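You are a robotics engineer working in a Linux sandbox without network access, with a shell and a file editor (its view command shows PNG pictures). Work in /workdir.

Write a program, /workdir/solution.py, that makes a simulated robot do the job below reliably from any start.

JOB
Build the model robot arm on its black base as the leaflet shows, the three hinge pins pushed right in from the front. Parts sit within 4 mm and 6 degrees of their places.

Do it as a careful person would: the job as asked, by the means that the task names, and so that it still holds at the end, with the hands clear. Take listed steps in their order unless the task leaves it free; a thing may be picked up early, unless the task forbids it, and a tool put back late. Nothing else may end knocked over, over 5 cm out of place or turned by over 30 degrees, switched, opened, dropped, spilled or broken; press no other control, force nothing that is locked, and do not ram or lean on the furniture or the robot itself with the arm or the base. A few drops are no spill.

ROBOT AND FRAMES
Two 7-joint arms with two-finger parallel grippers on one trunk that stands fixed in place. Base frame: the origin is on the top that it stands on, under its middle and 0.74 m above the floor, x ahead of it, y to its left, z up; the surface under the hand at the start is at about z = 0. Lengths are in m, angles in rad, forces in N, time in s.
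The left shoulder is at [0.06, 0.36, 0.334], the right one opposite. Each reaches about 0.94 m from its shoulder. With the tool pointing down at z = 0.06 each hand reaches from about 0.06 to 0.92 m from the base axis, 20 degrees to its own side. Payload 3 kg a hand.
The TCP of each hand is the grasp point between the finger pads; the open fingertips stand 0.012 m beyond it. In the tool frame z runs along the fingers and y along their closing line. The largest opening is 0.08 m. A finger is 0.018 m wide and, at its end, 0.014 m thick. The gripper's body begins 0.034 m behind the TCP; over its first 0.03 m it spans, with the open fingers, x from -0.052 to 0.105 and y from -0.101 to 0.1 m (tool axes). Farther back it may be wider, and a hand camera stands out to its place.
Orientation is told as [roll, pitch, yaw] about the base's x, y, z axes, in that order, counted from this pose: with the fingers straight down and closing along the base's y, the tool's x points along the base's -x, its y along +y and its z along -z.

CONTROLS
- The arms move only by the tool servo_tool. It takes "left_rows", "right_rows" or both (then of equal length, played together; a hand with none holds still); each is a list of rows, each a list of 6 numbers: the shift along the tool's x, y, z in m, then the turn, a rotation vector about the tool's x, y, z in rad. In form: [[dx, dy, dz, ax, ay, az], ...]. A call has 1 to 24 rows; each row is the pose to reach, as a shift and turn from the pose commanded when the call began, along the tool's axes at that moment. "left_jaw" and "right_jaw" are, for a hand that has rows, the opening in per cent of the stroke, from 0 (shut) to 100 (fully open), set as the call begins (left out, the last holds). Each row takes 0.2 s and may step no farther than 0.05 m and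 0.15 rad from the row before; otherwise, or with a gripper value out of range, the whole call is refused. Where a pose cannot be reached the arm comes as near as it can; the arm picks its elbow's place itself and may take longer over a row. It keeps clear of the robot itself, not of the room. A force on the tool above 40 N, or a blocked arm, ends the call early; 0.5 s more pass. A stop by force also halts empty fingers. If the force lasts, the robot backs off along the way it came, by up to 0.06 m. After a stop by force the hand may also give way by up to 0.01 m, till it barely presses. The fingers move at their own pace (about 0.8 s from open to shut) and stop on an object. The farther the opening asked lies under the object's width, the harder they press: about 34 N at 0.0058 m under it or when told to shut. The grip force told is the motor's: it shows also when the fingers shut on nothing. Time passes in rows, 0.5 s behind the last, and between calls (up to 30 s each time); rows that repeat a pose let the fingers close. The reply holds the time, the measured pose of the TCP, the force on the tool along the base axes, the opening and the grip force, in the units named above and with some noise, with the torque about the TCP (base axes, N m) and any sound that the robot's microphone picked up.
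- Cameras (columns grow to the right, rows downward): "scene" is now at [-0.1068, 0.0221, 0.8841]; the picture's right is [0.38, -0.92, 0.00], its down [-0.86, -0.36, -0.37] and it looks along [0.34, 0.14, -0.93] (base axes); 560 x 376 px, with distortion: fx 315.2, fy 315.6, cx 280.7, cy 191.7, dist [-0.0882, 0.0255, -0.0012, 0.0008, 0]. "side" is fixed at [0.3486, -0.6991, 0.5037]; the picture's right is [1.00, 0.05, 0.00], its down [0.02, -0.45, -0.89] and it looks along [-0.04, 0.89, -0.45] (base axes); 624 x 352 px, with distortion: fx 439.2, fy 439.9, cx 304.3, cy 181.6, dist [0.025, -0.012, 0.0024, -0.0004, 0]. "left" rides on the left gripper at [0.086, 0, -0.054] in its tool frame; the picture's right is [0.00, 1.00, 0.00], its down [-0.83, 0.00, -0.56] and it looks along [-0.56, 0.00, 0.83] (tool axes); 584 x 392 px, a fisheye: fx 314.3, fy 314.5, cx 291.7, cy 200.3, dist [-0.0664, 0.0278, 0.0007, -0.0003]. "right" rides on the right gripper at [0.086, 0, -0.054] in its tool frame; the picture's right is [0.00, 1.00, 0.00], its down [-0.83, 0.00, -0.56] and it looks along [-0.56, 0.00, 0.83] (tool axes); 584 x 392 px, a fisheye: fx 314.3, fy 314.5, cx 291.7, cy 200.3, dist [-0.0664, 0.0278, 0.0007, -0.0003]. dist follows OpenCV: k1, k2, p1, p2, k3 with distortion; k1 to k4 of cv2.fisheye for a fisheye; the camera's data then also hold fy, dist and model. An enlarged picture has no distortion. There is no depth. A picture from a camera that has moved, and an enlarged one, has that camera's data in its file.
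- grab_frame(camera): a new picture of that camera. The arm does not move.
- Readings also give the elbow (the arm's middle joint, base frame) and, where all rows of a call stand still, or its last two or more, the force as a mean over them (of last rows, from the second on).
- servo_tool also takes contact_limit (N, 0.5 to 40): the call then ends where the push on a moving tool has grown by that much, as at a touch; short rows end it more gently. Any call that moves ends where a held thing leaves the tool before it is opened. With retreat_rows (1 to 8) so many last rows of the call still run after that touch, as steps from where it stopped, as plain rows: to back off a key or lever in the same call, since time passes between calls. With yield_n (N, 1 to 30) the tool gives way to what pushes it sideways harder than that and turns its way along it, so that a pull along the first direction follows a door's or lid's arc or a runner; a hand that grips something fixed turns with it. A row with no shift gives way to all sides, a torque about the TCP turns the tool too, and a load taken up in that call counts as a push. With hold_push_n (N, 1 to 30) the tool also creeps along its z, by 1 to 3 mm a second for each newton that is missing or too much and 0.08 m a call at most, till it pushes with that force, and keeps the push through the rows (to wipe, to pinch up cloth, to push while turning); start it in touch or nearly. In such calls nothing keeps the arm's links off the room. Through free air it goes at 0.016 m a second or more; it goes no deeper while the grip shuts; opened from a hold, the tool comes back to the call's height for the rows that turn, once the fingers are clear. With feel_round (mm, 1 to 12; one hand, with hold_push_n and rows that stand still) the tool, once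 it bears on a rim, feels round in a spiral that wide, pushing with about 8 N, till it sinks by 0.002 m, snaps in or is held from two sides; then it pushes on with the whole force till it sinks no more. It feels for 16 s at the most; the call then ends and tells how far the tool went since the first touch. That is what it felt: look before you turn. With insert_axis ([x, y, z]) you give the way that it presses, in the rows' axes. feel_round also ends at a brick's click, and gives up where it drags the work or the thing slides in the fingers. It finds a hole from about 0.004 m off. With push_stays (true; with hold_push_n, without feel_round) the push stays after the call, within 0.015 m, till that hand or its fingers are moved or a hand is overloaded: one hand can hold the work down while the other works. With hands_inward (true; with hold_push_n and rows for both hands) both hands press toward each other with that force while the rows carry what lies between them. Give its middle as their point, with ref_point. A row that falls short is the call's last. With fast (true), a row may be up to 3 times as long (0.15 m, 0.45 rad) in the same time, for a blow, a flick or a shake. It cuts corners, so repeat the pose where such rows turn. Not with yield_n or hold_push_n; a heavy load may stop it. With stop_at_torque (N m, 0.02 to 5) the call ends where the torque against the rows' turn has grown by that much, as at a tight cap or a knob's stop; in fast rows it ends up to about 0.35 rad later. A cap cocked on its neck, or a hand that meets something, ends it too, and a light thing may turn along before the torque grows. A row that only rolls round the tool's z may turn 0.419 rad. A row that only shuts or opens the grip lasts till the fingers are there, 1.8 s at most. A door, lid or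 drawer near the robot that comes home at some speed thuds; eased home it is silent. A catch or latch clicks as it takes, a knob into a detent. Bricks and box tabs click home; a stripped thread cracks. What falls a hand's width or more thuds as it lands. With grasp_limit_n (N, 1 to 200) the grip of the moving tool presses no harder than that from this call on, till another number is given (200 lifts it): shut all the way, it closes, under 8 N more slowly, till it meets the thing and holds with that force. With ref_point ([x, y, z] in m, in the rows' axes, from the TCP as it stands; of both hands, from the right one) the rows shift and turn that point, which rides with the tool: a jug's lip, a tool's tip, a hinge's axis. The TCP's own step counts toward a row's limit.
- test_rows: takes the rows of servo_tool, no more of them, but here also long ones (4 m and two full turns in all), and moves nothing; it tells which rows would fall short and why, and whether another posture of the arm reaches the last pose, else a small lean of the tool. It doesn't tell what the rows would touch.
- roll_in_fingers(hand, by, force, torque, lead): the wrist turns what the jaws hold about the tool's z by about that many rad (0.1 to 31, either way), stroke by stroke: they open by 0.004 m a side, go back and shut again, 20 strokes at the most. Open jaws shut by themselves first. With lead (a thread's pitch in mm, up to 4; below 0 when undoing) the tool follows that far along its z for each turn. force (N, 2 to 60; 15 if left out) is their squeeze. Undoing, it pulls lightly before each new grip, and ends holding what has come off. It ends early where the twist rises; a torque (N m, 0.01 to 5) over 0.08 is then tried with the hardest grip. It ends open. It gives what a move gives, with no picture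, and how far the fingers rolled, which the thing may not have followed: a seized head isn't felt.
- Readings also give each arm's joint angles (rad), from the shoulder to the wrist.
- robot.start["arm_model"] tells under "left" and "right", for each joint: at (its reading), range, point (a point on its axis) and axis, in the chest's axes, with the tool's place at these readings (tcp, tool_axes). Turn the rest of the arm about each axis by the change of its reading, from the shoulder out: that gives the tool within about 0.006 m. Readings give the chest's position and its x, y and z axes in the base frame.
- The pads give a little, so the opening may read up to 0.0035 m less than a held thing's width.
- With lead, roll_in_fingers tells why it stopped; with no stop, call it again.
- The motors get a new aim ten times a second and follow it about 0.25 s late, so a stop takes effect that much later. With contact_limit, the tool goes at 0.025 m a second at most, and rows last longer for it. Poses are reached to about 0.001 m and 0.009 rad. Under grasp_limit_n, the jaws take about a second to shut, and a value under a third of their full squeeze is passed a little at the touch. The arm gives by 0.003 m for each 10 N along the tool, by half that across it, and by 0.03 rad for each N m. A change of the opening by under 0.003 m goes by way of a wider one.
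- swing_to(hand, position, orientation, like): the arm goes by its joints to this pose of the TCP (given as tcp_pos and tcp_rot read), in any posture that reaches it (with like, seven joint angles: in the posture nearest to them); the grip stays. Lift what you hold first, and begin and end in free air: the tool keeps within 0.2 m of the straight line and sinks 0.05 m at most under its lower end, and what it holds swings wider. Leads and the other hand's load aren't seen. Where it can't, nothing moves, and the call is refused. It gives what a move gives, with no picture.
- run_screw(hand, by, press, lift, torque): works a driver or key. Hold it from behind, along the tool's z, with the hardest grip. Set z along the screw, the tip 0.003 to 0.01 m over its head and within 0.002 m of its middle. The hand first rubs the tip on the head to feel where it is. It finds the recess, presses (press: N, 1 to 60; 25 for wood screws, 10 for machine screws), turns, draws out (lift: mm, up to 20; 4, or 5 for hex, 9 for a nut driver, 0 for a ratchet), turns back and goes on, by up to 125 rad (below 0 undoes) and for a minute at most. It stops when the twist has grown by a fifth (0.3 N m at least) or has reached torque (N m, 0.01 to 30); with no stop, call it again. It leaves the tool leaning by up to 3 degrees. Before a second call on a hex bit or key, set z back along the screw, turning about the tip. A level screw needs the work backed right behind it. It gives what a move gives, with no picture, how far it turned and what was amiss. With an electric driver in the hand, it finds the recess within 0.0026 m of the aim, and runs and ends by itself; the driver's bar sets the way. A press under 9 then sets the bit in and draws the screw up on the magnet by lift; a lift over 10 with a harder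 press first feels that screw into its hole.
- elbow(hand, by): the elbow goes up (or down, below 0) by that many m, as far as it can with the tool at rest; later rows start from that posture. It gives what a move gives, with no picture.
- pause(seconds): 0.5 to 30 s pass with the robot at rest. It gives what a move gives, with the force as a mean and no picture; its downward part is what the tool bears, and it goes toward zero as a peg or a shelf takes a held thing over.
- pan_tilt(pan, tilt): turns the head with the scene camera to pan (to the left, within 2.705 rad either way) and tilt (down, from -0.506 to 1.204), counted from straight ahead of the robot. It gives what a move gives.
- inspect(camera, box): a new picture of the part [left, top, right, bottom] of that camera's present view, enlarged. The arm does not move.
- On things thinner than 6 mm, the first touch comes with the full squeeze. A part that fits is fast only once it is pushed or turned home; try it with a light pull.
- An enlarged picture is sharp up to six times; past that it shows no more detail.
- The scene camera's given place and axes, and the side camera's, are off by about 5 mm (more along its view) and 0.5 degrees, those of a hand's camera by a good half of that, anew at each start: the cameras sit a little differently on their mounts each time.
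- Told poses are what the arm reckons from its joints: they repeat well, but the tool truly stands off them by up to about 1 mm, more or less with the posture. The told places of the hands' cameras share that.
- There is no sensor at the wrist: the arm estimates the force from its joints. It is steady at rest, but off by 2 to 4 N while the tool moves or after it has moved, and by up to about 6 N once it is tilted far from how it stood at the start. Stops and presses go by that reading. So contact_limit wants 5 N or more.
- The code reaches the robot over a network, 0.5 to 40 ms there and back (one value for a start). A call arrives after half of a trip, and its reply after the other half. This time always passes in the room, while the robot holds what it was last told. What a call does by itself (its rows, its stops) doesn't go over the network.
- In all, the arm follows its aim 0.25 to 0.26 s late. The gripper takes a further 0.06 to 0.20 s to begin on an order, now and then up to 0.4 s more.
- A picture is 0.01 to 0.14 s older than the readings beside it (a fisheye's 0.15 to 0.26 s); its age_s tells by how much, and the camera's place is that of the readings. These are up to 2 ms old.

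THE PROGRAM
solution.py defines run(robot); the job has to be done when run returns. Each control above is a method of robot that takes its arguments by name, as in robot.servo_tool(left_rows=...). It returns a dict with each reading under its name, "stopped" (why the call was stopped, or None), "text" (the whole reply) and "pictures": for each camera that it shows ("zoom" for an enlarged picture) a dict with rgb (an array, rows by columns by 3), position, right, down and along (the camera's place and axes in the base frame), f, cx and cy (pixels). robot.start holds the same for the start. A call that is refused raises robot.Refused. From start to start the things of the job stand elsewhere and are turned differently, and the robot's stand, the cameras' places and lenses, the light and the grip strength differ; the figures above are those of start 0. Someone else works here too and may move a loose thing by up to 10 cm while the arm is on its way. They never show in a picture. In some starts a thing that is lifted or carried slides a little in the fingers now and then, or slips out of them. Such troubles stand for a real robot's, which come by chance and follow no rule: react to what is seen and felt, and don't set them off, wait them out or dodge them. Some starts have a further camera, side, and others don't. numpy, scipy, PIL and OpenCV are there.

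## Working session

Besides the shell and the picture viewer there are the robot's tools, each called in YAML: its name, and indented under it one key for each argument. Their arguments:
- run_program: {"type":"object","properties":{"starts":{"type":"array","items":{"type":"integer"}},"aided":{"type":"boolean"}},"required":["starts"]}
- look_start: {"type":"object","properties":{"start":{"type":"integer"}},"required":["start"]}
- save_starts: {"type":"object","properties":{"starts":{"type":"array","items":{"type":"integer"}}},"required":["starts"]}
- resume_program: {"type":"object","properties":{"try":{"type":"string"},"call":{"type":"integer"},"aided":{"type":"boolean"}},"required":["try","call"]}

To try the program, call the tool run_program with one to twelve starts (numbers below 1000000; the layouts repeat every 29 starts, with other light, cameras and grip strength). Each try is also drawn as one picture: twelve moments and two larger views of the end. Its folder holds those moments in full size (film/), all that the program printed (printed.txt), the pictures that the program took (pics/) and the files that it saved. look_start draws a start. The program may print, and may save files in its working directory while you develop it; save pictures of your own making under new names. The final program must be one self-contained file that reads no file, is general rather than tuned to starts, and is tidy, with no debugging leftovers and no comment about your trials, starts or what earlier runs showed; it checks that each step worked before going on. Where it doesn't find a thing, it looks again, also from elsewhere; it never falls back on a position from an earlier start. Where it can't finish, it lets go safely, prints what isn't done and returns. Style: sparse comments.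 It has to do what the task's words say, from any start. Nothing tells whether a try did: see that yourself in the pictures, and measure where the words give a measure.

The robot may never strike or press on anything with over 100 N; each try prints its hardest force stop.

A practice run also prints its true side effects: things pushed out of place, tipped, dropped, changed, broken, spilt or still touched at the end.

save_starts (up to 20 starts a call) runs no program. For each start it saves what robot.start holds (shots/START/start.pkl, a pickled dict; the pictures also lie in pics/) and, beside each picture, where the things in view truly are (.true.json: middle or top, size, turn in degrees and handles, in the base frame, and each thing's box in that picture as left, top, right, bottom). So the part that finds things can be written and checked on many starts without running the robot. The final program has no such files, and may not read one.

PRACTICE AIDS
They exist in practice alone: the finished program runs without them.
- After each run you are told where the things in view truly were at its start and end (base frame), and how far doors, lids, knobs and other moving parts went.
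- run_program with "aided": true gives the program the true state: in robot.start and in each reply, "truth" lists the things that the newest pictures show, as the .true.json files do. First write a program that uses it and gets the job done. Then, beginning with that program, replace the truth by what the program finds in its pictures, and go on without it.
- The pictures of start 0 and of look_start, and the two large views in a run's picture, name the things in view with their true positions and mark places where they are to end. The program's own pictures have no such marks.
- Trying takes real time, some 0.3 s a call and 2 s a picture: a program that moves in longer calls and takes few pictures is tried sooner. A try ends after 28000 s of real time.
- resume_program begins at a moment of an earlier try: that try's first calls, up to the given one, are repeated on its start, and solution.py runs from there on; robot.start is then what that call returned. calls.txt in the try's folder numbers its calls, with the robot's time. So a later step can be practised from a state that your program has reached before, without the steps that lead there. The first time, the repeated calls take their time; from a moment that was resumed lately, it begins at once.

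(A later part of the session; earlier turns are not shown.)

```bash
cd /workdir && for s in 49 54 57; do tail -2 runs/037_start$s/log.txt | cut -c1-200; cat runs/037_start$s/printed.txt | tail -3; done; free -m; echo; sed -n '555,632p' runs/037_start30/log.txt | grep -v "kept\|swing \|still" | cut -c1-220
```

```text
 39/4.6   twins [(0.96, 0.81), (0.57, 0.03), (0.79, 0.09), (0.46, 0.05)]
 39/4.6   kept 9 twins
 36/4.4   twins [(0.95, 0.89), (0.59, 0.02), (0.78, 0.02), (0.51, 0.01)]
 36/4.4   kept 9 twins
 33/4.6   kept 12 pick
 33/4.7 play left 2 {} err [-0.06  0.35  0.07  3.89  1.83  0.08] F [-0.1 -0.8  0.8] M [0.06, -0.07, -0.09] w 0.077  
               total        used        free      shared  buff/cache   available
Mem:            3984         351        3670          13         173        3633
Swap:              0           0           0

148/30.1   spot 0.955 253 [-0.74 -0.14 -0.11  2.93  1.19 -2.91] wrong [-0.3  0.  -0.2]
148/30.1 play left 5 {} err [-0.22  0.1  -0.63 -2.38  0.62  3.57] F [-0.5 -0.9  0.1] M [0.07, -0.16, 0.2] w 0.046  
148/30.2   spot 0.958 248 [-0.02 -0.03 -0.11  1.83  0.92  9.1 ] wrong [-0.2  0.1 -0.1]
148/30.2 play left 2 {} err [-0.15  0.54 -0.52 -3.22 -0.22 -2.53] F [-0.8 -0.1  0.4] M [-0.06, -0.11, 0.03] w 0.046  
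148/30.2 play left 13 {'contact_limit': 10} err [-0.05  0.38 -0.47 -3.22 -0.23 -0.53] F [-0.2 -0.4  1.2] M [-0.08, -0.09, 0.11] w 0.046  
148/30.2 play left 1 {'left_jaw': 0.0} err [-0.05  0.28 -0.47 -4.22 -0.32 -0.53] F [-1.2  -0.84  1.64] M [-0.04, -0.15, 0.09] w 0.027  
148/30.3 play left 8 {} err [-0.32  0.06  0.03 -3.22 -0.22 -2.53] F [-1.   0.9 -1.8] M [-0.04, -0.21, 0.0] w 0.027  
148/30.4 MISHAP the left arm was stopped: stopped (left hand): the held thing left the tool; the commanded pose is now the measured one
148/30.4 play left 1 {'left_jaw': 57.49999999999999} err [-0.  0.  0.  0. -0.  0.] F [-3.04  0.75 -2.11] M [-0.13, 0.01, 0.22] w 0.045  
148/30.5 play right 1 {'right_jaw': 100.0} err [-0.22  0.26  0.04  0.23 -0.34 -1.  ] F [-0.23  1.91  0.69] M [-0.38, -0.13, 0.12] w 0.080  
150/30.9   holder parts rack 0.859 [ 0.02 -0.03 -0.    0.05 -0.22 -0.15]
151/30.9   holder pin rest 0.862 [-0.07  0.33  0.01  0.31  0.28  0.78]
153/32.0   found axis motor left 1 0.733 [0.35 0.16 0.02] 179.481
153/32.0 survey 4 5 lacking []
156/32.1   plan shelf motor 12.000 inf 0
161/32.2   plan shelf motor 4.000 inf 0
166/32.3   plan shelf motor -4.000 inf 0
171/32.4   plan shelf motor -10.000 inf 0
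176/32.5   plan shelf motor 12.000 inf 0
180/32.6   plan shelf motor 4.000 inf 0
185/32.7   plan shelf motor -4.000 inf 0
189/32.7   plan shelf motor -10.000 inf 0
191/32.8 MISHAP no way to fit the shelf motor
191/33.1 play left 1 {'left_jaw': 57.49999999999999} err [ 0.12 -0.17  0.37 -0.82 -2.05 -3.37] F [-1.54 -1.98 -2.83] M [0.22, -0.07, -0.1] w 0.045  
191/33.1 play right 1 {'right_jaw': 100.0} err [ 0.04 -0.3   0.04  0.   -2.41  4.  ] F [-0.36  2.8   0.52] M [-0.36, -0.22, 0.01] w 0.080  
193/33.5   holder parts rack 0.848 [ 0.01  0.04 -0.04  0.66  0.23  0.53]
194/33.5   holder pin rest 0.865 [ 0.01 -0.01  0.02 -0.11 -0.27  0.09]
194/33.5 survey 5 1 lacking []
197/33.5   plan shelf motor 12.000 inf 0
201/33.6   plan shelf motor 4.000 inf 0
206/33.7   plan shelf motor -4.000 inf 0
210/33.8   plan shelf motor -10.000 inf 0
212/33.8 MISHAP no way to fit the shelf motor
212/34.0 play left 1 {'left_jaw': 57.49999999999999} err [ 0.14 -0.1  -0.26 -4.   -0.4  -5.01] F [-0.36 -0.22 -0.94] M [0.02, 0.04, -0.04] w 0.045  
212/34.0 play right 1 {'right_jaw': 100.0} err [ 0.04 -0.2   0.04  0.   -2.41  4.  ] F [-1.56  0.77  1.6 ] M [-0.23, -0.29, -0.01] w 0.080  
215/34.4   holder parts rack 0.855 [-0.03 -0.    0.04 -0.52  0.21 -0.37]
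```

```bash
cd /workdir && sed -n '985,1090p' runs/037_start34/log.txt | grep -v "kept\|swing \|still" | cut -c1-230
```

```text
209/46.8 halved 1 left [-0.833, 0.665, 1.625, 2.808, -1.131, 0.768, -0.258] [-0.833, 0.716, 1.617, 2.829, -1.19, 0.786, -0.256]
209/46.8 halved 0 left [-0.834, 0.681, 1.623, 2.82, -1.157, 0.768, -0.258] [-0.833, 0.716, 1.617, 2.829, -1.19, 0.786, -0.256]
209/46.8 refused it found no way there; nothing moved left [-0.834, 0.681, 1.623, 2.82, -1.157, 0.768, -0.258] [-0.833, 0.716, 1.617, 2.829, -1.19, 0.786, -0.256] [-0.367, 0.246, -0.042, 1.255, 0.01, 1.635, -0.007] None
209/46.9   spot 0.959 289 [ 1.52 -0.68  0.56 -3.69 -0.07 19.07] wrong [-0.5  0.3 -0.4]
209/47.0 play left 5 {} err [-0.08 -0.4   0.02 -0.2  -4.03 -1.55] F [ 2.5 -0.6 -1. ] M [-0.06, 0.08, 0.16] w 0.048  
209/47.1   spot 0.948 281 [  0.01  -0.03   0.28  -2.14   0.48 -26.6 ] wrong [-0.6  0.3 -0.7]
209/47.1 play left 2 {} err [ 0.47 -0.63 -0.36 -0.02  0.11  0.05] F [ 0.8 -0.8 -0.5] M [-0.01, 0.0, -0.01] w 0.048  
209/47.2 play left 13 {'contact_limit': 10} err [ 0.42 -0.75  0.59 -0.02  0.11  2.05] F [1.7 0.1 2.9] M [-0.13, 0.13, -0.21] w 0.048  
209/47.2 play left 1 {'left_jaw': 0.0} err [ 0.52 -0.65  0.09 -0.02  0.11  2.05] F [ 1.57 -0.17  2.64] M [-0.04, -0.09, -0.13] w 0.028  
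209/47.3 play left 9 {} err [-0.02  0.09  0.49 -0.02  0.11  0.05] F [ 1.1  3.4 -2.2] M [-0.46, 0.01, -0.23] w 0.028  
210/47.4 halved 3 left [-0.66, 0.356, 1.693, 2.368, -0.632, 1.264, 0.108] [-0.597, -0.247, 1.198, 2.237, -0.036, 1.157, 0.791]
210/47.5 MISHAP the left arm was stopped: stopped (left hand): the held thing left the tool; the commanded pose is now the measured one
210/47.6 play left 1 {'left_jaw': 60.0} err [ 0.1  0.2  0.2 -0.  -0.  -0. ] F [ 0.34 -1.1   0.54] M [-0.14, -0.27, 0.0] w 0.048  
210/47.6 play right 1 {'right_jaw': 100.0} err [-0.52 -0.04  0.04 -1.33 -3.14  0.  ] F [ 0.88  0.05 -1.43] M [-0.06, 0.13, 0.1] w 0.080  
213/48.1   holder parts rack 0.885 [ 0.04 -0.58 -0.07 -0.26 -0.4  -0.26]
214/48.1   holder pin rest 0.934 [-0.07  0.01  0.01 -0.39  0.35 -0.43]
226/50.5   propped tool flange 561 [(0.54, 391, array([380.,  60.,  19.])), (0.61, 369, array([379.,  67.,  12.])), (0.68, 405, array([381.,  67.,  13.])), (0.52, 370, array([383.,  68.,  10.])), (0.48, 357, array([383.,  70.,  15
226/50.5 survey 5 8 lacking []
227/50.6   plan tool flange 12.000 inf 0
229/50.6   plan tool flange 4.000 inf 0
230/50.6   plan tool flange -4.000 inf 0
231/50.6   plan tool flange -10.000 inf 0
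233/50.6   plan tool flange 12.000 inf 0
234/50.7   plan tool flange 4.000 inf 0
235/50.7   plan tool flange -4.000 inf 0
237/50.7   plan tool flange -10.000 inf 0
238/50.7 STEP tool flange | spot to press left aside [ 0.  0. -1.] [ 0.  0. -1.] skew 0.000 [0.39 0.07 0.01]
238/50.9 play left 1 {'left_jaw': 0.0} err [ 0.24  0.27 -0.32 -2.51 -1.25  1.69] F [ 1.4  -0.81 -1.4 ] M [-0.21, -0.02, -0.26] w 0.000  
238/51.2 play left 23 {'contact_limit': 8} err [-0.07 -0.05 -0.   -1.   -1.73 -1.2 ] F [ 0.4 -0.3 -0.2] M [-0.19, -0.23, 0.1] w 0.000  
238/51.2 play left 1 {'contact_limit': 8} err [-0.27 -0.05 -0.1  -1.   -1.73 -1.2 ] F [ 0.26 -0.09 -0.18] M [-0.26, -0.25, 0.18] w 0.000  
238/51.2 play left 1 {} err [-0.27 -0.05 -0.   -1.   -1.73 -1.2 ] F [ 0.17  0.04 -0.32] M [-0.31, -0.23, 0.08] w 0.000  
238/51.2 play left 10 {} err [-0.04  0.05 -0.2  -1.   -1.73 -1.2 ] F [ 2.3  0.1 -3.8] M [-0.21, 0.09, -0.15] w 0.000  
238/51.3 play left 1 {'left_jaw': 100.0} err [-0.24 -0.45 -0.2  -1.   -1.73 -1.2 ] F [ 2.11  0.33 -3.64] M [-0.33, 0.01, -0.14] w 0.080  
238/51.3 MISHAP the tool flange had to be pushed clear
238/51.3 play left 1 {'left_jaw': 100.0} err [-0.24 -0.45 -0.1  -1.   -1.73 -1.2 ] F [ 1.93  0.37 -3.51] M [-0.39, 0.0, -0.18] w 0.080  
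238/51.3 play right 1 {'right_jaw': 100.0} err [-0.26  0.13 -0.12  2.95  4.42  4.86] F [ 2.23 -0.5  -1.12] M [-0.03, 0.37, 0.2] w 0.080  
242/51.9   holder parts rack 0.891 [-0.02  0.22  0.02 -0.02  0.2   0.  ]
242/51.9   holder pin rest 0.931 [-0.    0.   -0.   -0.02  0.01 -0.01]
242/51.9   gone tool flange
255/54.5   propped tool flange 574 [(0.69, 368, array([406.,  85.,  12.])), (0.71, 362, array([407.,  85.,  11.])), (0.34, 305, array([642.,  29.,  33.])), (0.5, 370, array([406.,  87.,  15.])), (0.4, 388, array([ 240., -452.,   1
255/54.5 survey 6 8 lacking []
256/54.5   plan tool flange 12.000 inf 0
257/54.5   plan tool flange 4.000 inf 0
257/54.5   plan tool flange -4.000 inf 0
258/54.5   plan tool flange -10.000 inf 0
259/54.6 STEP tool flange | spot to press left aside [ 0.25  0.43 -0.87] [ 0.25  0.43 -0.87] skew 0.000 [0.4  0.09 0.01]
259/54.7 play left 1 {'left_jaw': 0.0} err [-0.36 -0.03  0.48  0.14 -2.63 -3.32] F [ 0.53  0.78 -2.75] M [-0.42, -0.2, -0.13] w 0.000  
259/55.0 play left 24 {'contact_limit': 8} err [-0.43 -0.22  0.31 -0.52 -1.7  -2.61] F [ 1.9 -1.1 -0.8] M [0.24, 0.01, 0.19] w 0.000  
259/55.0 play left 1 {'contact_limit': 8} err [-0.23 -0.22  0.31 -0.52 -1.7  -2.61] F [ 2.08 -1.4  -0.55] M [0.19, -0.05, 0.3] w 0.000  
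259/55.0 play left 1 {} err [-0.23 -0.22  0.31 -0.52 -1.7  -2.61] F [ 2.   -1.33 -0.6 ] M [0.17, -0.09, 0.29] w 0.000  
259/55.1 play left 10 {} err [-0.17  0.1   0.37 -0.52 -1.7  -2.61] F [ 0.7 -0.5  0.6] M [0.03, -0.03, -0.03] w 0.000  
259/55.1 play left 1 {'left_jaw': 100.0} err [ 0.03  0.2   0.07 -0.52 -1.7  -2.61] F [ 0.29 -0.81  0.76] M [0.11, -0.27, 0.02] w 0.080  
259/55.1 MISHAP the tool flange had to be pushed clear
259/55.1 play left 1 {'left_jaw': 100.0} err [ 0.03  0.2   0.07 -0.52 -1.7  -2.61] F [ 0.47 -0.8   1.1 ] M [0.18, -0.26, 0.04] w 0.080  
259/55.2 play right 1 {'right_jaw': 100.0} err [-0.16 -0.37 -0.12 -1.02 -3.12  2.32] F [ 2.29 -0.49 -1.39] M [-0.03, 0.31, 0.2] w 0.080  
```

```bash
cd /workdir && export OMP_NUM_THREADS=1 && cat dev/crop.py && python dev/crop.py 037_start30 4 0.35 0.16 037_start34 5 0.38 0.067 037_start34 8 0.41 0.09; grep "propped\|STEP tool" runs/037_start34/log.txt | sed 's/\[(0.*\] (/ ... (/' | cut -c1-200
```

```text
"""crop.py RUN N x y [half_mm] ... : the sights of a survey round a place"""
import sys,pickle,cv2,numpy as np
def crops(run,n,x,y,half=90,px=300):
    d=pickle.load(open(f'/workdir/runs/{run}/survey{n}.pkl','rb')); out=[]
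    for p in d['pics']:
        rgb=cv2.imdecode(p['rgb'],1); T=p['T']; v=(np.array([x,y,0.015])-T[:3,3])@T[:3,:3]; uv=p['f']*v[:2]/v[2]+p['centre']
        bl=np.unpackbits(p['blind'])[:rgb.shape[0]*rgb.shape[1]].reshape(rgb.shape[:2])>0
        if not(0<uv[0]<rgb.shape[1] and 0<uv[1]<rgb.shape[0]) or rgb[int(uv[1]),int(uv[0])].sum()==0: continue
        rgb=rgb.copy(); rgb[bl]=rgb[bl]//2
        k=px/(2*half/0.8); M=np.float32([[k,0,px/2-k*uv[0]],[0,k,px/2-k*uv[1]]])
        im=cv2.warpAffine(rgb,M,(px,px),flags=cv2.INTER_CUBIC)[...,::-1].copy(); cv2.putText(im,p['name']+' %.2f %.2f'%tuple(T[:2,3]),(3,12),0,.4,(0,0,255)); out.append(im)
    return out
if __name__=='__main__':
    a=sys.argv[1:]; rows=[]
    while a:
        r=crops(a[0],a[1],float(a[2]),float(a[3]))[:5]; a=a[4:]
        rows.append(np.hstack(r+[np.zeros_like(r[0])]*(5-len(r))))
    cv2.imwrite('/tmp/crop.png',np.vstack(rows))
209/46.4 STEP tool flange | tool flange left fit [-0.  0. -1.] [-0.03  0.01 -1.  ] skew 0.000 [0.47 0.17 0.21]
226/50.5   propped tool flange 561  ... (0.6750559279683647, array([0.38, 0.07, 0.01]), array([0.98, 0.08, 0.18]))
238/50.7 STEP tool flange | spot to press left aside [ 0.  0. -1.] [ 0.  0. -1.] skew 0.000 [0.39 0.07 0.01]
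255/54.5   propped tool flange 574  ... (0.7094491863389158, array([0.41, 0.09, 0.01]), array([ 0.89, -0.39,  0.22]))
259/54.6 STEP tool flange | spot to press left aside [ 0.25  0.43 -0.87] [ 0.25  0.43 -0.87] skew 0.000 [0.4  0.09 0.01]
275/58.8   propped tool flange 624  ... (0.6075613004722675, array([0.37, 0.11, 0.01]), array([ 0.77, -0.6 ,  0.23]))
280/58.9 STEP tool flange | spot to press left aside [ 0.17  0.3  -0.94] [ 0.17  0.3  -0.94] skew 0.000 [0.38 0.1  0.01]
294/62.6   propped tool flange 585  ... (0.6702527504809487, array([0.41, 0.09, 0.01]), array([ 0.82, -0.53,  0.24]))
298/62.6 STEP tool flange | spot to press left aside [ 0.25  0.43 -0.87] [ 0.25  0.43 -0.87] skew 0.000 [0.4  0.09 0.01]
316/66.3   propped tool flange 582  ... (0.6339039588103873, array([0.37, 0.11, 0.01]), array([ 0.8 , -0.57,  0.18]))
324/66.4 STEP tool flange | spot to press left aside [ 0.17  0.3  -0.94] [ 0.17  0.3  -0.94] skew 0.000 [0.38 0.11 0.01]
339/70.2   propped tool flange 593  ... (0.6417600606001924, array([0.41, 0.09, 0.01]), array([ 0.81, -0.51,  0.27]))
343/70.2 STEP tool flange | spot to press left aside [ 0.25  0.43 -0.87] [ 0.25  0.43 -0.87] skew 0.000 [0.4  0.1  0.01]
358/73.6   propped tool flange 590  ... (0.7219803893426252, array([0.38, 0.11, 0.01]), array([ 0.76, -0.61,  0.23]))
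364/73.7 STEP tool flange | spot to press left aside [ 0.32  0.56 -0.77] [ 0.32  0.56 -0.77] skew 0.000 [0.39 0.11 0.01]
```

View /tmp/crop.png

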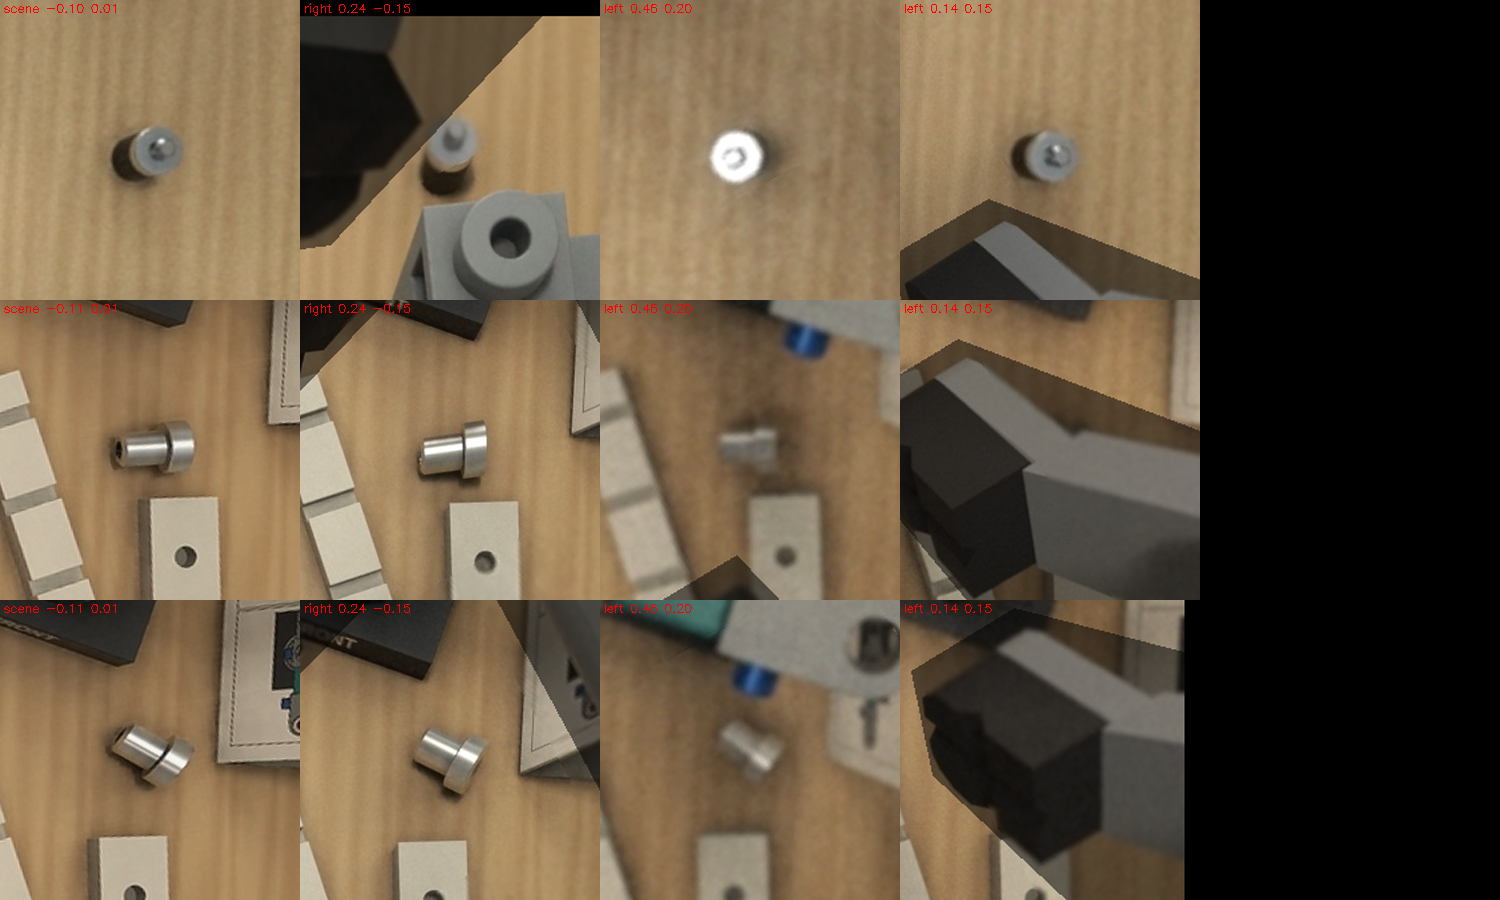

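```bash
cd /workdir; wc -l src/*.py dev/*.py; cat src/i_planner.py
```

```text
   277 src/a_geom.py
   172 src/b_parts.py
   238 src/c_vision.py
   176 src/d_body.py
   449 src/e_plan.py
   185 src/f_hand.py
   206 src/g_survey.py
   344 src/h_bench.py
   272 src/i_planner.py
   346 src/j_handler.py
    91 src/k_job.py
    23 dev/acc.py
    21 dev/base.py
    46 dev/bundle.py
    12 dev/calls.py
    18 dev/crop.py
    56 dev/dims.py
     5 dev/ed.py
    22 dev/exp_drop.py
    26 dev/exp_near.py
     1 dev/exp_near_map.py
    18 dev/exp_slide.py
    31 dev/feas.py
    54 dev/hooks.py
    34 dev/lint.py
    32 dev/look.py
   139 dev/mock.py
   151 dev/old_job.py
    30 dev/ov.py
     7 dev/rc.py
    63 dev/refine.py
    33 dev/replay.py
    24 dev/routes.py
    43 dev/sim.py
     8 dev/small.py
    34 dev/sv.py
    14 dev/t_scan.py
    22 dev/t_stat.py
    15 dev/t_stat2.py
     9 dev/takes.py
    16 dev/why.py
    23 dev/why2.py
    38 dev/x_self.py
     3 dev/x_survey.py
    17 dev/x_swing.py
  3844 total


# ---------------------------------------------------------------- what to do next

DETOUR, EASY_FIT, HARD_FIT = 1.5, 3.0, 4.8
SITES = sorted(((0.3 + abs(angle) / 360 + shift / 200, angle * DEG, shift * MM * rz(way * np.pi / 4) @ EX)
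                for angle in (0, -28, 28, -55, 55, -90, 90, -135, 135) for shift in (0, 45, 90)
                for way in range(8 if shift else 1)), key=lambda site: site[0])[1:]
FOOTPRINT = box((-81, 69), 59, (11, 12)).skin(10 * MM)
SHOVE = 30 * MM
DOT = Kind("spot to press", Shape([lathe([(1, 0), (1, 1)])]))
POKES = [Grip(pose(FINGERS_DOWN @ ry(-tilt * DEG)) @ at(-9 * np.sign(tilt), 0, -12), 0.0) for tilt in range(-90, 91, 10)]


class Planner(Bench):
    """Chooses hands and grips and, where no grip serves both ends, a place to set a part down and grip it anew."""

    def __init__(self, robot):
        super().__init__(robot)
        self.shy, self.siting, self.put_off = SHY, [], set()
        self.slides = self.refusals = 0

    def fitted(self, step):
        return next((p for p in self.parts if p.step is step), None)

    def undone(self):
        return [step for step in LEAFLET if not self.fitted(step)]

    def loose(self, kind):
        return [p for p in self.parts if p.kind is kind and not p.step]

    def host(self, step, parts=None):
        return next(p for p in parts or self.parts if p.kind is step.host and (p.step or p.kind is BASE))

    def goal(self, step, parts=None):
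        return self.host(step, parts).T @ step.place

    def way(self, step, parts=None):
        return self.host(step, parts).T[:3, :3] @ step.way

    def supposing(self, **changes):
        trial = copy.copy(self)
        vars(trial).update(changes)
        return trial

    def ahead(self, due):
        """The parts as they will stand when a step is due."""
        parts, n = self.standing(), LEAFLET.index(due)
        for step in LEAFLET[:n]:
            if not self.fitted(step):
                parts.append(Part(step.kind, self.goal(step, parts), step))
        return [p for p in parts if p.step or p.kind not in PARTS
                or any(p.kind is step.kind and p.due in (step, None) for step in LEAFLET[n:])]

    def spaces(self, parts, without):
        obstacles = Obstacles(self.table, placed([p for p in parts if p is not without]))
        return [Space(hand, obstacles, self.other(hand).column, self.shy) for hand in self.hands]

    def beginnings(self, part, parts, askew=False):
        """How a leg can begin: an arm's space, the visit that takes the part unless it is held, and the grips."""
        spaces = self.spaces(parts, part)
        return ([(space, (), [space.arm.grip]) for space in spaces if space.arm.held is part]
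                or [(space, (Visit(space, part, part.outward, True, askew=askew),), None) for space in spaces])

    def holds_on(self, part, parts):
        """Those beginnings by which a part can be had at all, if need be gripped askew."""
        return [way for way in self.beginnings(part, parts, True) if not way[1] or cheapest([(0, [way[1]])], 11)[1]]

    def fitting(self, space, step, parts, grips=None):
        outward = -self.way(step, parts) * (step.depth + 6 * MM)
        return Visit(space, Part(step.kind, self.goal(step, parts), step), outward, False, grips)

    def floor_room(self, places, part):
        """How far it is from these places on the table to anything but the part."""
        things = Obstacles(None, placed(self.standing(part))).room(places * [1, 1, 0] + 8 * MM * EZ, ample=0.2)
        return np.minimum(things, self.table.floor(places))

    def spots(self, part):
        """Free places on the table that are handy for one arm or the other, with their costs."""
        cells = Table.CELLS[::5, ::5].reshape(-1, 3)
        room = self.floor_room(cells, part) - part.kind.shape.radius
        away = norm(cells - self.base.middle, axis=1)
        costs = 2 * shortfall(room, 80 * MM) + 6 * shortfall(away, 0.3) + 20 * shortfall(0.5, away)
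        costs[(room < 10 * MM) | (cells[:, 0] < 0.12)] = np.inf
        spots = []
        for hand in self.hands * 2:
            handy = costs + ((norm((cells - hand.shoulder)[:, :2], axis=1) - 0.42) / 0.25) ** 2
            k = handy.argmin()
            if handy[k] < np.inf:
                spots.append((0.3 * costs[k], cells[k]))
                costs[norm(cells - cells[k], axis=1) < 0.1] = np.inf
        return spots

    def restings(self, part):
        """Poses in which the part can be left on the table or in an empty slot, with their costs."""
        kind = part.kind
        slots = [Part(kind, holder.T @ T @ at(z=2)) for holder in self.parts for k, T in holder.kind.slots if k is kind is PIN]
        out = [(0, slot) for slot in slots if all(norm(p.middle - slot.middle) > 30 * MM for p in self.loose(kind))]
        for cost, spot in self.spots(part):
            for stance, T in enumerate(kind.stances):
                poses = headings(kind, stance) if apply(T, kind.shape.corners)[:, 2].min() < MM else []
                out += [(cost + (stance > 0), Part(kind, shifted(T, spot - apply(T, kind.shape.middle) * [1, 1, 0])))
                        for T in poses[::1 + len(poses) // 13]]
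        if kind is PIN and part.T[2, 2] < -0.7:  # held by its shaft, it has to be let go a little above the table
            out += [(cost + 1, Part(kind, shifted(p.T, 13 * MM * EZ))) for cost, p in out if p.middle[2] < 10 * MM]
        return out

    def hangings(self, hand):
        """Poses, with their costs, in which a part that sits oddly in the fingers can be let go just above the table."""
        kind, out, spots = hand.held.kind, [], self.spots(hand.held)
        for tilt in np.arange(-45, 46, 15) * DEG:
            tool = pose(FINGERS_DOWN @ ry(tilt))
            T = tool @ inv(hand.grip.T)
            low = min(apply(T, kind.shape.corners)[:, 2].min(), apply(tool, hand_skin(hand.width))[:, 2].min() - 5 * MM)
            out += [(cost + 200 * (apply(T, kind.shape.middle)[2] - low), Part(kind, shifted(S @ T, spot - low * EZ)))
                    for cost, spot in spots for S in spins(8)]
        return out

    def direct(self, step, candidates, limit):
        parts = self.ahead(step)
        return cheapest([(0, [take + (self.fitting(space, step, parts, grips),)])
                         for part in candidates for space, take, grips in self.beginnings(part, parts)], limit)

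    def detour(self, step, candidates, limit):
        """Sets a part down now where it can be gripped well when the step is due."""
        parts, options = self.ahead(step), []
        for part in candidates:
            beginnings = self.holds_on(part, self.standing())
            fits = [self.fitting(space, step, parts) for space in self.spaces(parts, part)]
            for cost, resting in self.restings(part):
                firsts = [take + (Visit(space, resting, DOWN_TO_TABLE, False, grips),) for space, take, grips in beginnings]
                seconds = [(Visit(put.space, resting, UP, True), put) for put in fits]
                options += [(cost + DETOUR * (1 + part.moves), legs) for legs in itertools.product(firsts, seconds)]
        return cheapest(options, limit)

    def chain(self, step, candidates, limit=14):
        """The cost and the transfers of the best way to fit one of the candidates."""
        direct = self.direct(step, candidates, min(limit, 9))
        if direct[0] < EASY_FIT:
            return direct
        return min(direct, self.detour(step, candidates, min(direct[0], limit)), key=lambda found: found[0])

    def move_to(self, part, restings):
        beginnings = self.holds_on(part, self.standing())
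        return cheapest([(cost, [take + (Visit(space, resting, DOWN_TO_TABLE, False, grips),)])
                         for cost, resting in restings for space, take, grips in beginnings], 14)[1]

    def aside(self, part):
        """Transfers that bring a part to a free place, if possible to one that suits its step."""
        steps = [step for step in self.undone() if step.kind is part.kind and part.due in (step, None)]
        return steps and self.detour(steps[-1], [part], 14)[1] or self.move_to(part, self.restings(part))

    def righting(self, candidates):
        """Transfers that lay a fallen part down anew, as one new grip may not be enough to right it."""
        for part in candidates:
            if part.T[2, :3] @ part.kind.stances[0][2, :3] < 0.97 and part.moves < 2:
                return self.move_to(part, [(cost, p) for cost, p in self.restings(part) if p.T[2, 2] > -0.7])
        return None

    def shoving(self, candidates):
        """A stroke for closed fingers that pushes a part out of a corner where it cannot be gripped."""
        options = []
        for part in [p for p in candidates if not self.holds_on(p, self.standing())]:
            spaces = self.spaces(self.standing(), part)
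            for way in rz(np.arange(12) * np.pi / 6) @ EX:
                cost = shortfall(self.floor_room(part.middle + np.outer([0.5, 1, 1.5], SHOVE * way), part), 80 * MM).sum()
                end = part.middle + (SHOVE + ((part.corners - part.middle) @ way).min()) * way
                for extra, z in ((0, 5 * MM), (0.5, part.middle[2] + 4 * MM)):
                    spot = Part(DOT, at_height(pose(p=end), z))
                    options += [(2 * cost + extra, [(Visit(space, spot, -(SHOVE + 22 * MM) * way, False, POKES[5:-5]),)])
                                for space in spaces]
        return cheapest(options, 14)[1]

    def riddance(self, hand):
        """Transfers that put down what a hand holds, in one way or another."""
        return self.aside(hand.held) or self.move_to(hand.held, self.hangings(hand))

    def clearing(self, step, candidates):
        """Transfers that take a loose part out of the way of a step."""
        marks = np.array([self.goal(step, self.ahead(step))[:3, 3]] + [p.middle for p in candidates])
        away = {p: norm(marks - p.middle, axis=1).min() for p in self.standing(*candidates)}
        near = sorted((p for p in away if p.kind in PARTS and not p.step and away[p] < 0.2), key=away.get)

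        def works_without(parts):
            return self.supposing(parts=[p for p in self.parts if p not in parts]).chain(step, candidates)[1]

        if near and works_without(near):
            n = next(n for n in range(len(near)) if works_without(near[:n + 1]))
            return next(filter(None, map(self.aside, near[n::-1])), None)
        return None

    def trouble(self, T, steps, limit):
        """How hard the steps are with the base at T and no other loose part about; the hardest goes to the front."""
        total = 0.0
        for step in list(steps):
            trial = self.supposing(parts=[Part(BASE, T)] + [p for p in self.parts if p.kind in (RACK, PIN_REST, step.kind)])
            cost = trial.chain(step, trial.loose(step.kind), HARD_FIT + min(limit - total, 5))[0]
            total += np.clip(cost - HARD_FIT, 0, 5)
            if cost > HARD_FIT:
                steps.insert(0, steps.pop(steps.index(step)))
            if total >= limit:
                break
        return total

    def sliding(self, T):
        """The loose parts in the way of the base's slide to T, and the transfers for the slide without them."""
        base = self.base
        swept = carried(np.array(through([base.T, T], 10 * MM)), FOOTPRINT)
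        near = [p for p in self.standing(base) if Obstacles(None, placed([p])).room(swept).min() < 6 * MM]
        room = self.table.room(*swept.reshape(-1, 3).T).reshape(len(swept), -1).min(1)
        if room.min() < min(room[0], 6 * MM) or any(p.kind not in PARTS for p in near):
            return near, None
        return near, cheapest([(0, [(Slide(space, base, T),)]) for space in self.spaces(self.standing(*near), base)], 5)[1]

    def best_site(self):
        """The base's pose, or another one if a step would be too hard with it as it stands."""
        takeable = [part.kind for part in self.parts if part.kind in PARTS and self.holds_on(part, [])]
        best, steps = self.base.T, [step for step in LEAFLET if step.kind in takeable]
        least = self.trouble(best, steps, np.inf)
        note("  trouble", least, steps[0].title)  # dev
        for cost, angle, shift in SITES:
            T = pose(rz(angle) @ self.base.T[:3, :3], self.base.T[:3, 3] + shift)
            near, transfers = self.sliding(T) if cost + 0.5 < least else ([], None)
            if transfers and (cost := cost + 0.5 * len(near)) < least:
                cost += self.trouble(T, steps, least - cost)
                if cost < least and all(map(self.aside, near)):
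                    note("  site", cost, angle / DEG, shift, [p.kind.name for p in near])  # dev
                    least, best = cost, T
        return best

    def resite(self):
        """The next transfers that bring the base to its site, if it is not there."""
        if all(apart(self.base.T, T, 12, 4) for T in self.siting):
            self.siting = [self.base.T, self.best_site()]
        if not apart(self.base.T, self.siting[1], 12, 4):
            return None
        near, transfers = self.sliding(self.siting[1])
        return self.aside(near[0]) if near else transfers

    def prepare(self, step):
        """The transfers that lead to a step, if need be with less room to the robot's own body; marks its part."""
        loose = self.loose(step.kind)
        candidates = [p for p in loose if p.due is step] or [p for p in loose if not p.due] or loose
        for trial in (self.supposing(shy=shy) for shy in (SHY, 4 * MM, -4 * MM, -10 * MM) if candidates):
            cost, transfers = trial.chain(step, candidates)
            note("  plan", step.title, trial.shy / MM, cost, len(transfers or ()))  # dev
            if transfers:
                transfers[0].part.due = step
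            elif step is not self.undone()[0] and trial.supposing(parts=self.ahead(step)).chain(step, candidates)[1]:
                break
            if transfers := transfers or trial.righting(candidates) or trial.clearing(step, candidates):
                return transfers
        self.put_off.add(step)
        return None

    def plan(self):
        """The next transfers; what has to be moved for any step is moved while the model is still low."""
        step, *later = self.undone()
        for hand in self.hands:
            if hand.held:
                return hand.held.kind is step.kind and self.chain(step, [hand.held])[1] or self.riddance(hand)
        if step is LEAFLET[0] and self.slides < 4 and (transfers := self.resite()):
            return transfers
        if self.refusals > 1 and (transfers := self.shoving(self.loose(step.kind))):
            self.refusals = 0
            return transfers
        for ahead in [step, *later]:
            if ahead not in self.put_off and not any(p.due is ahead for p in self.parts):
                transfers = self.prepare(ahead)
                if transfers and not transfers[0].goal.step:
                    return transfers
        return self.prepare(step) or self.shoving(self.loose(step.kind))
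```

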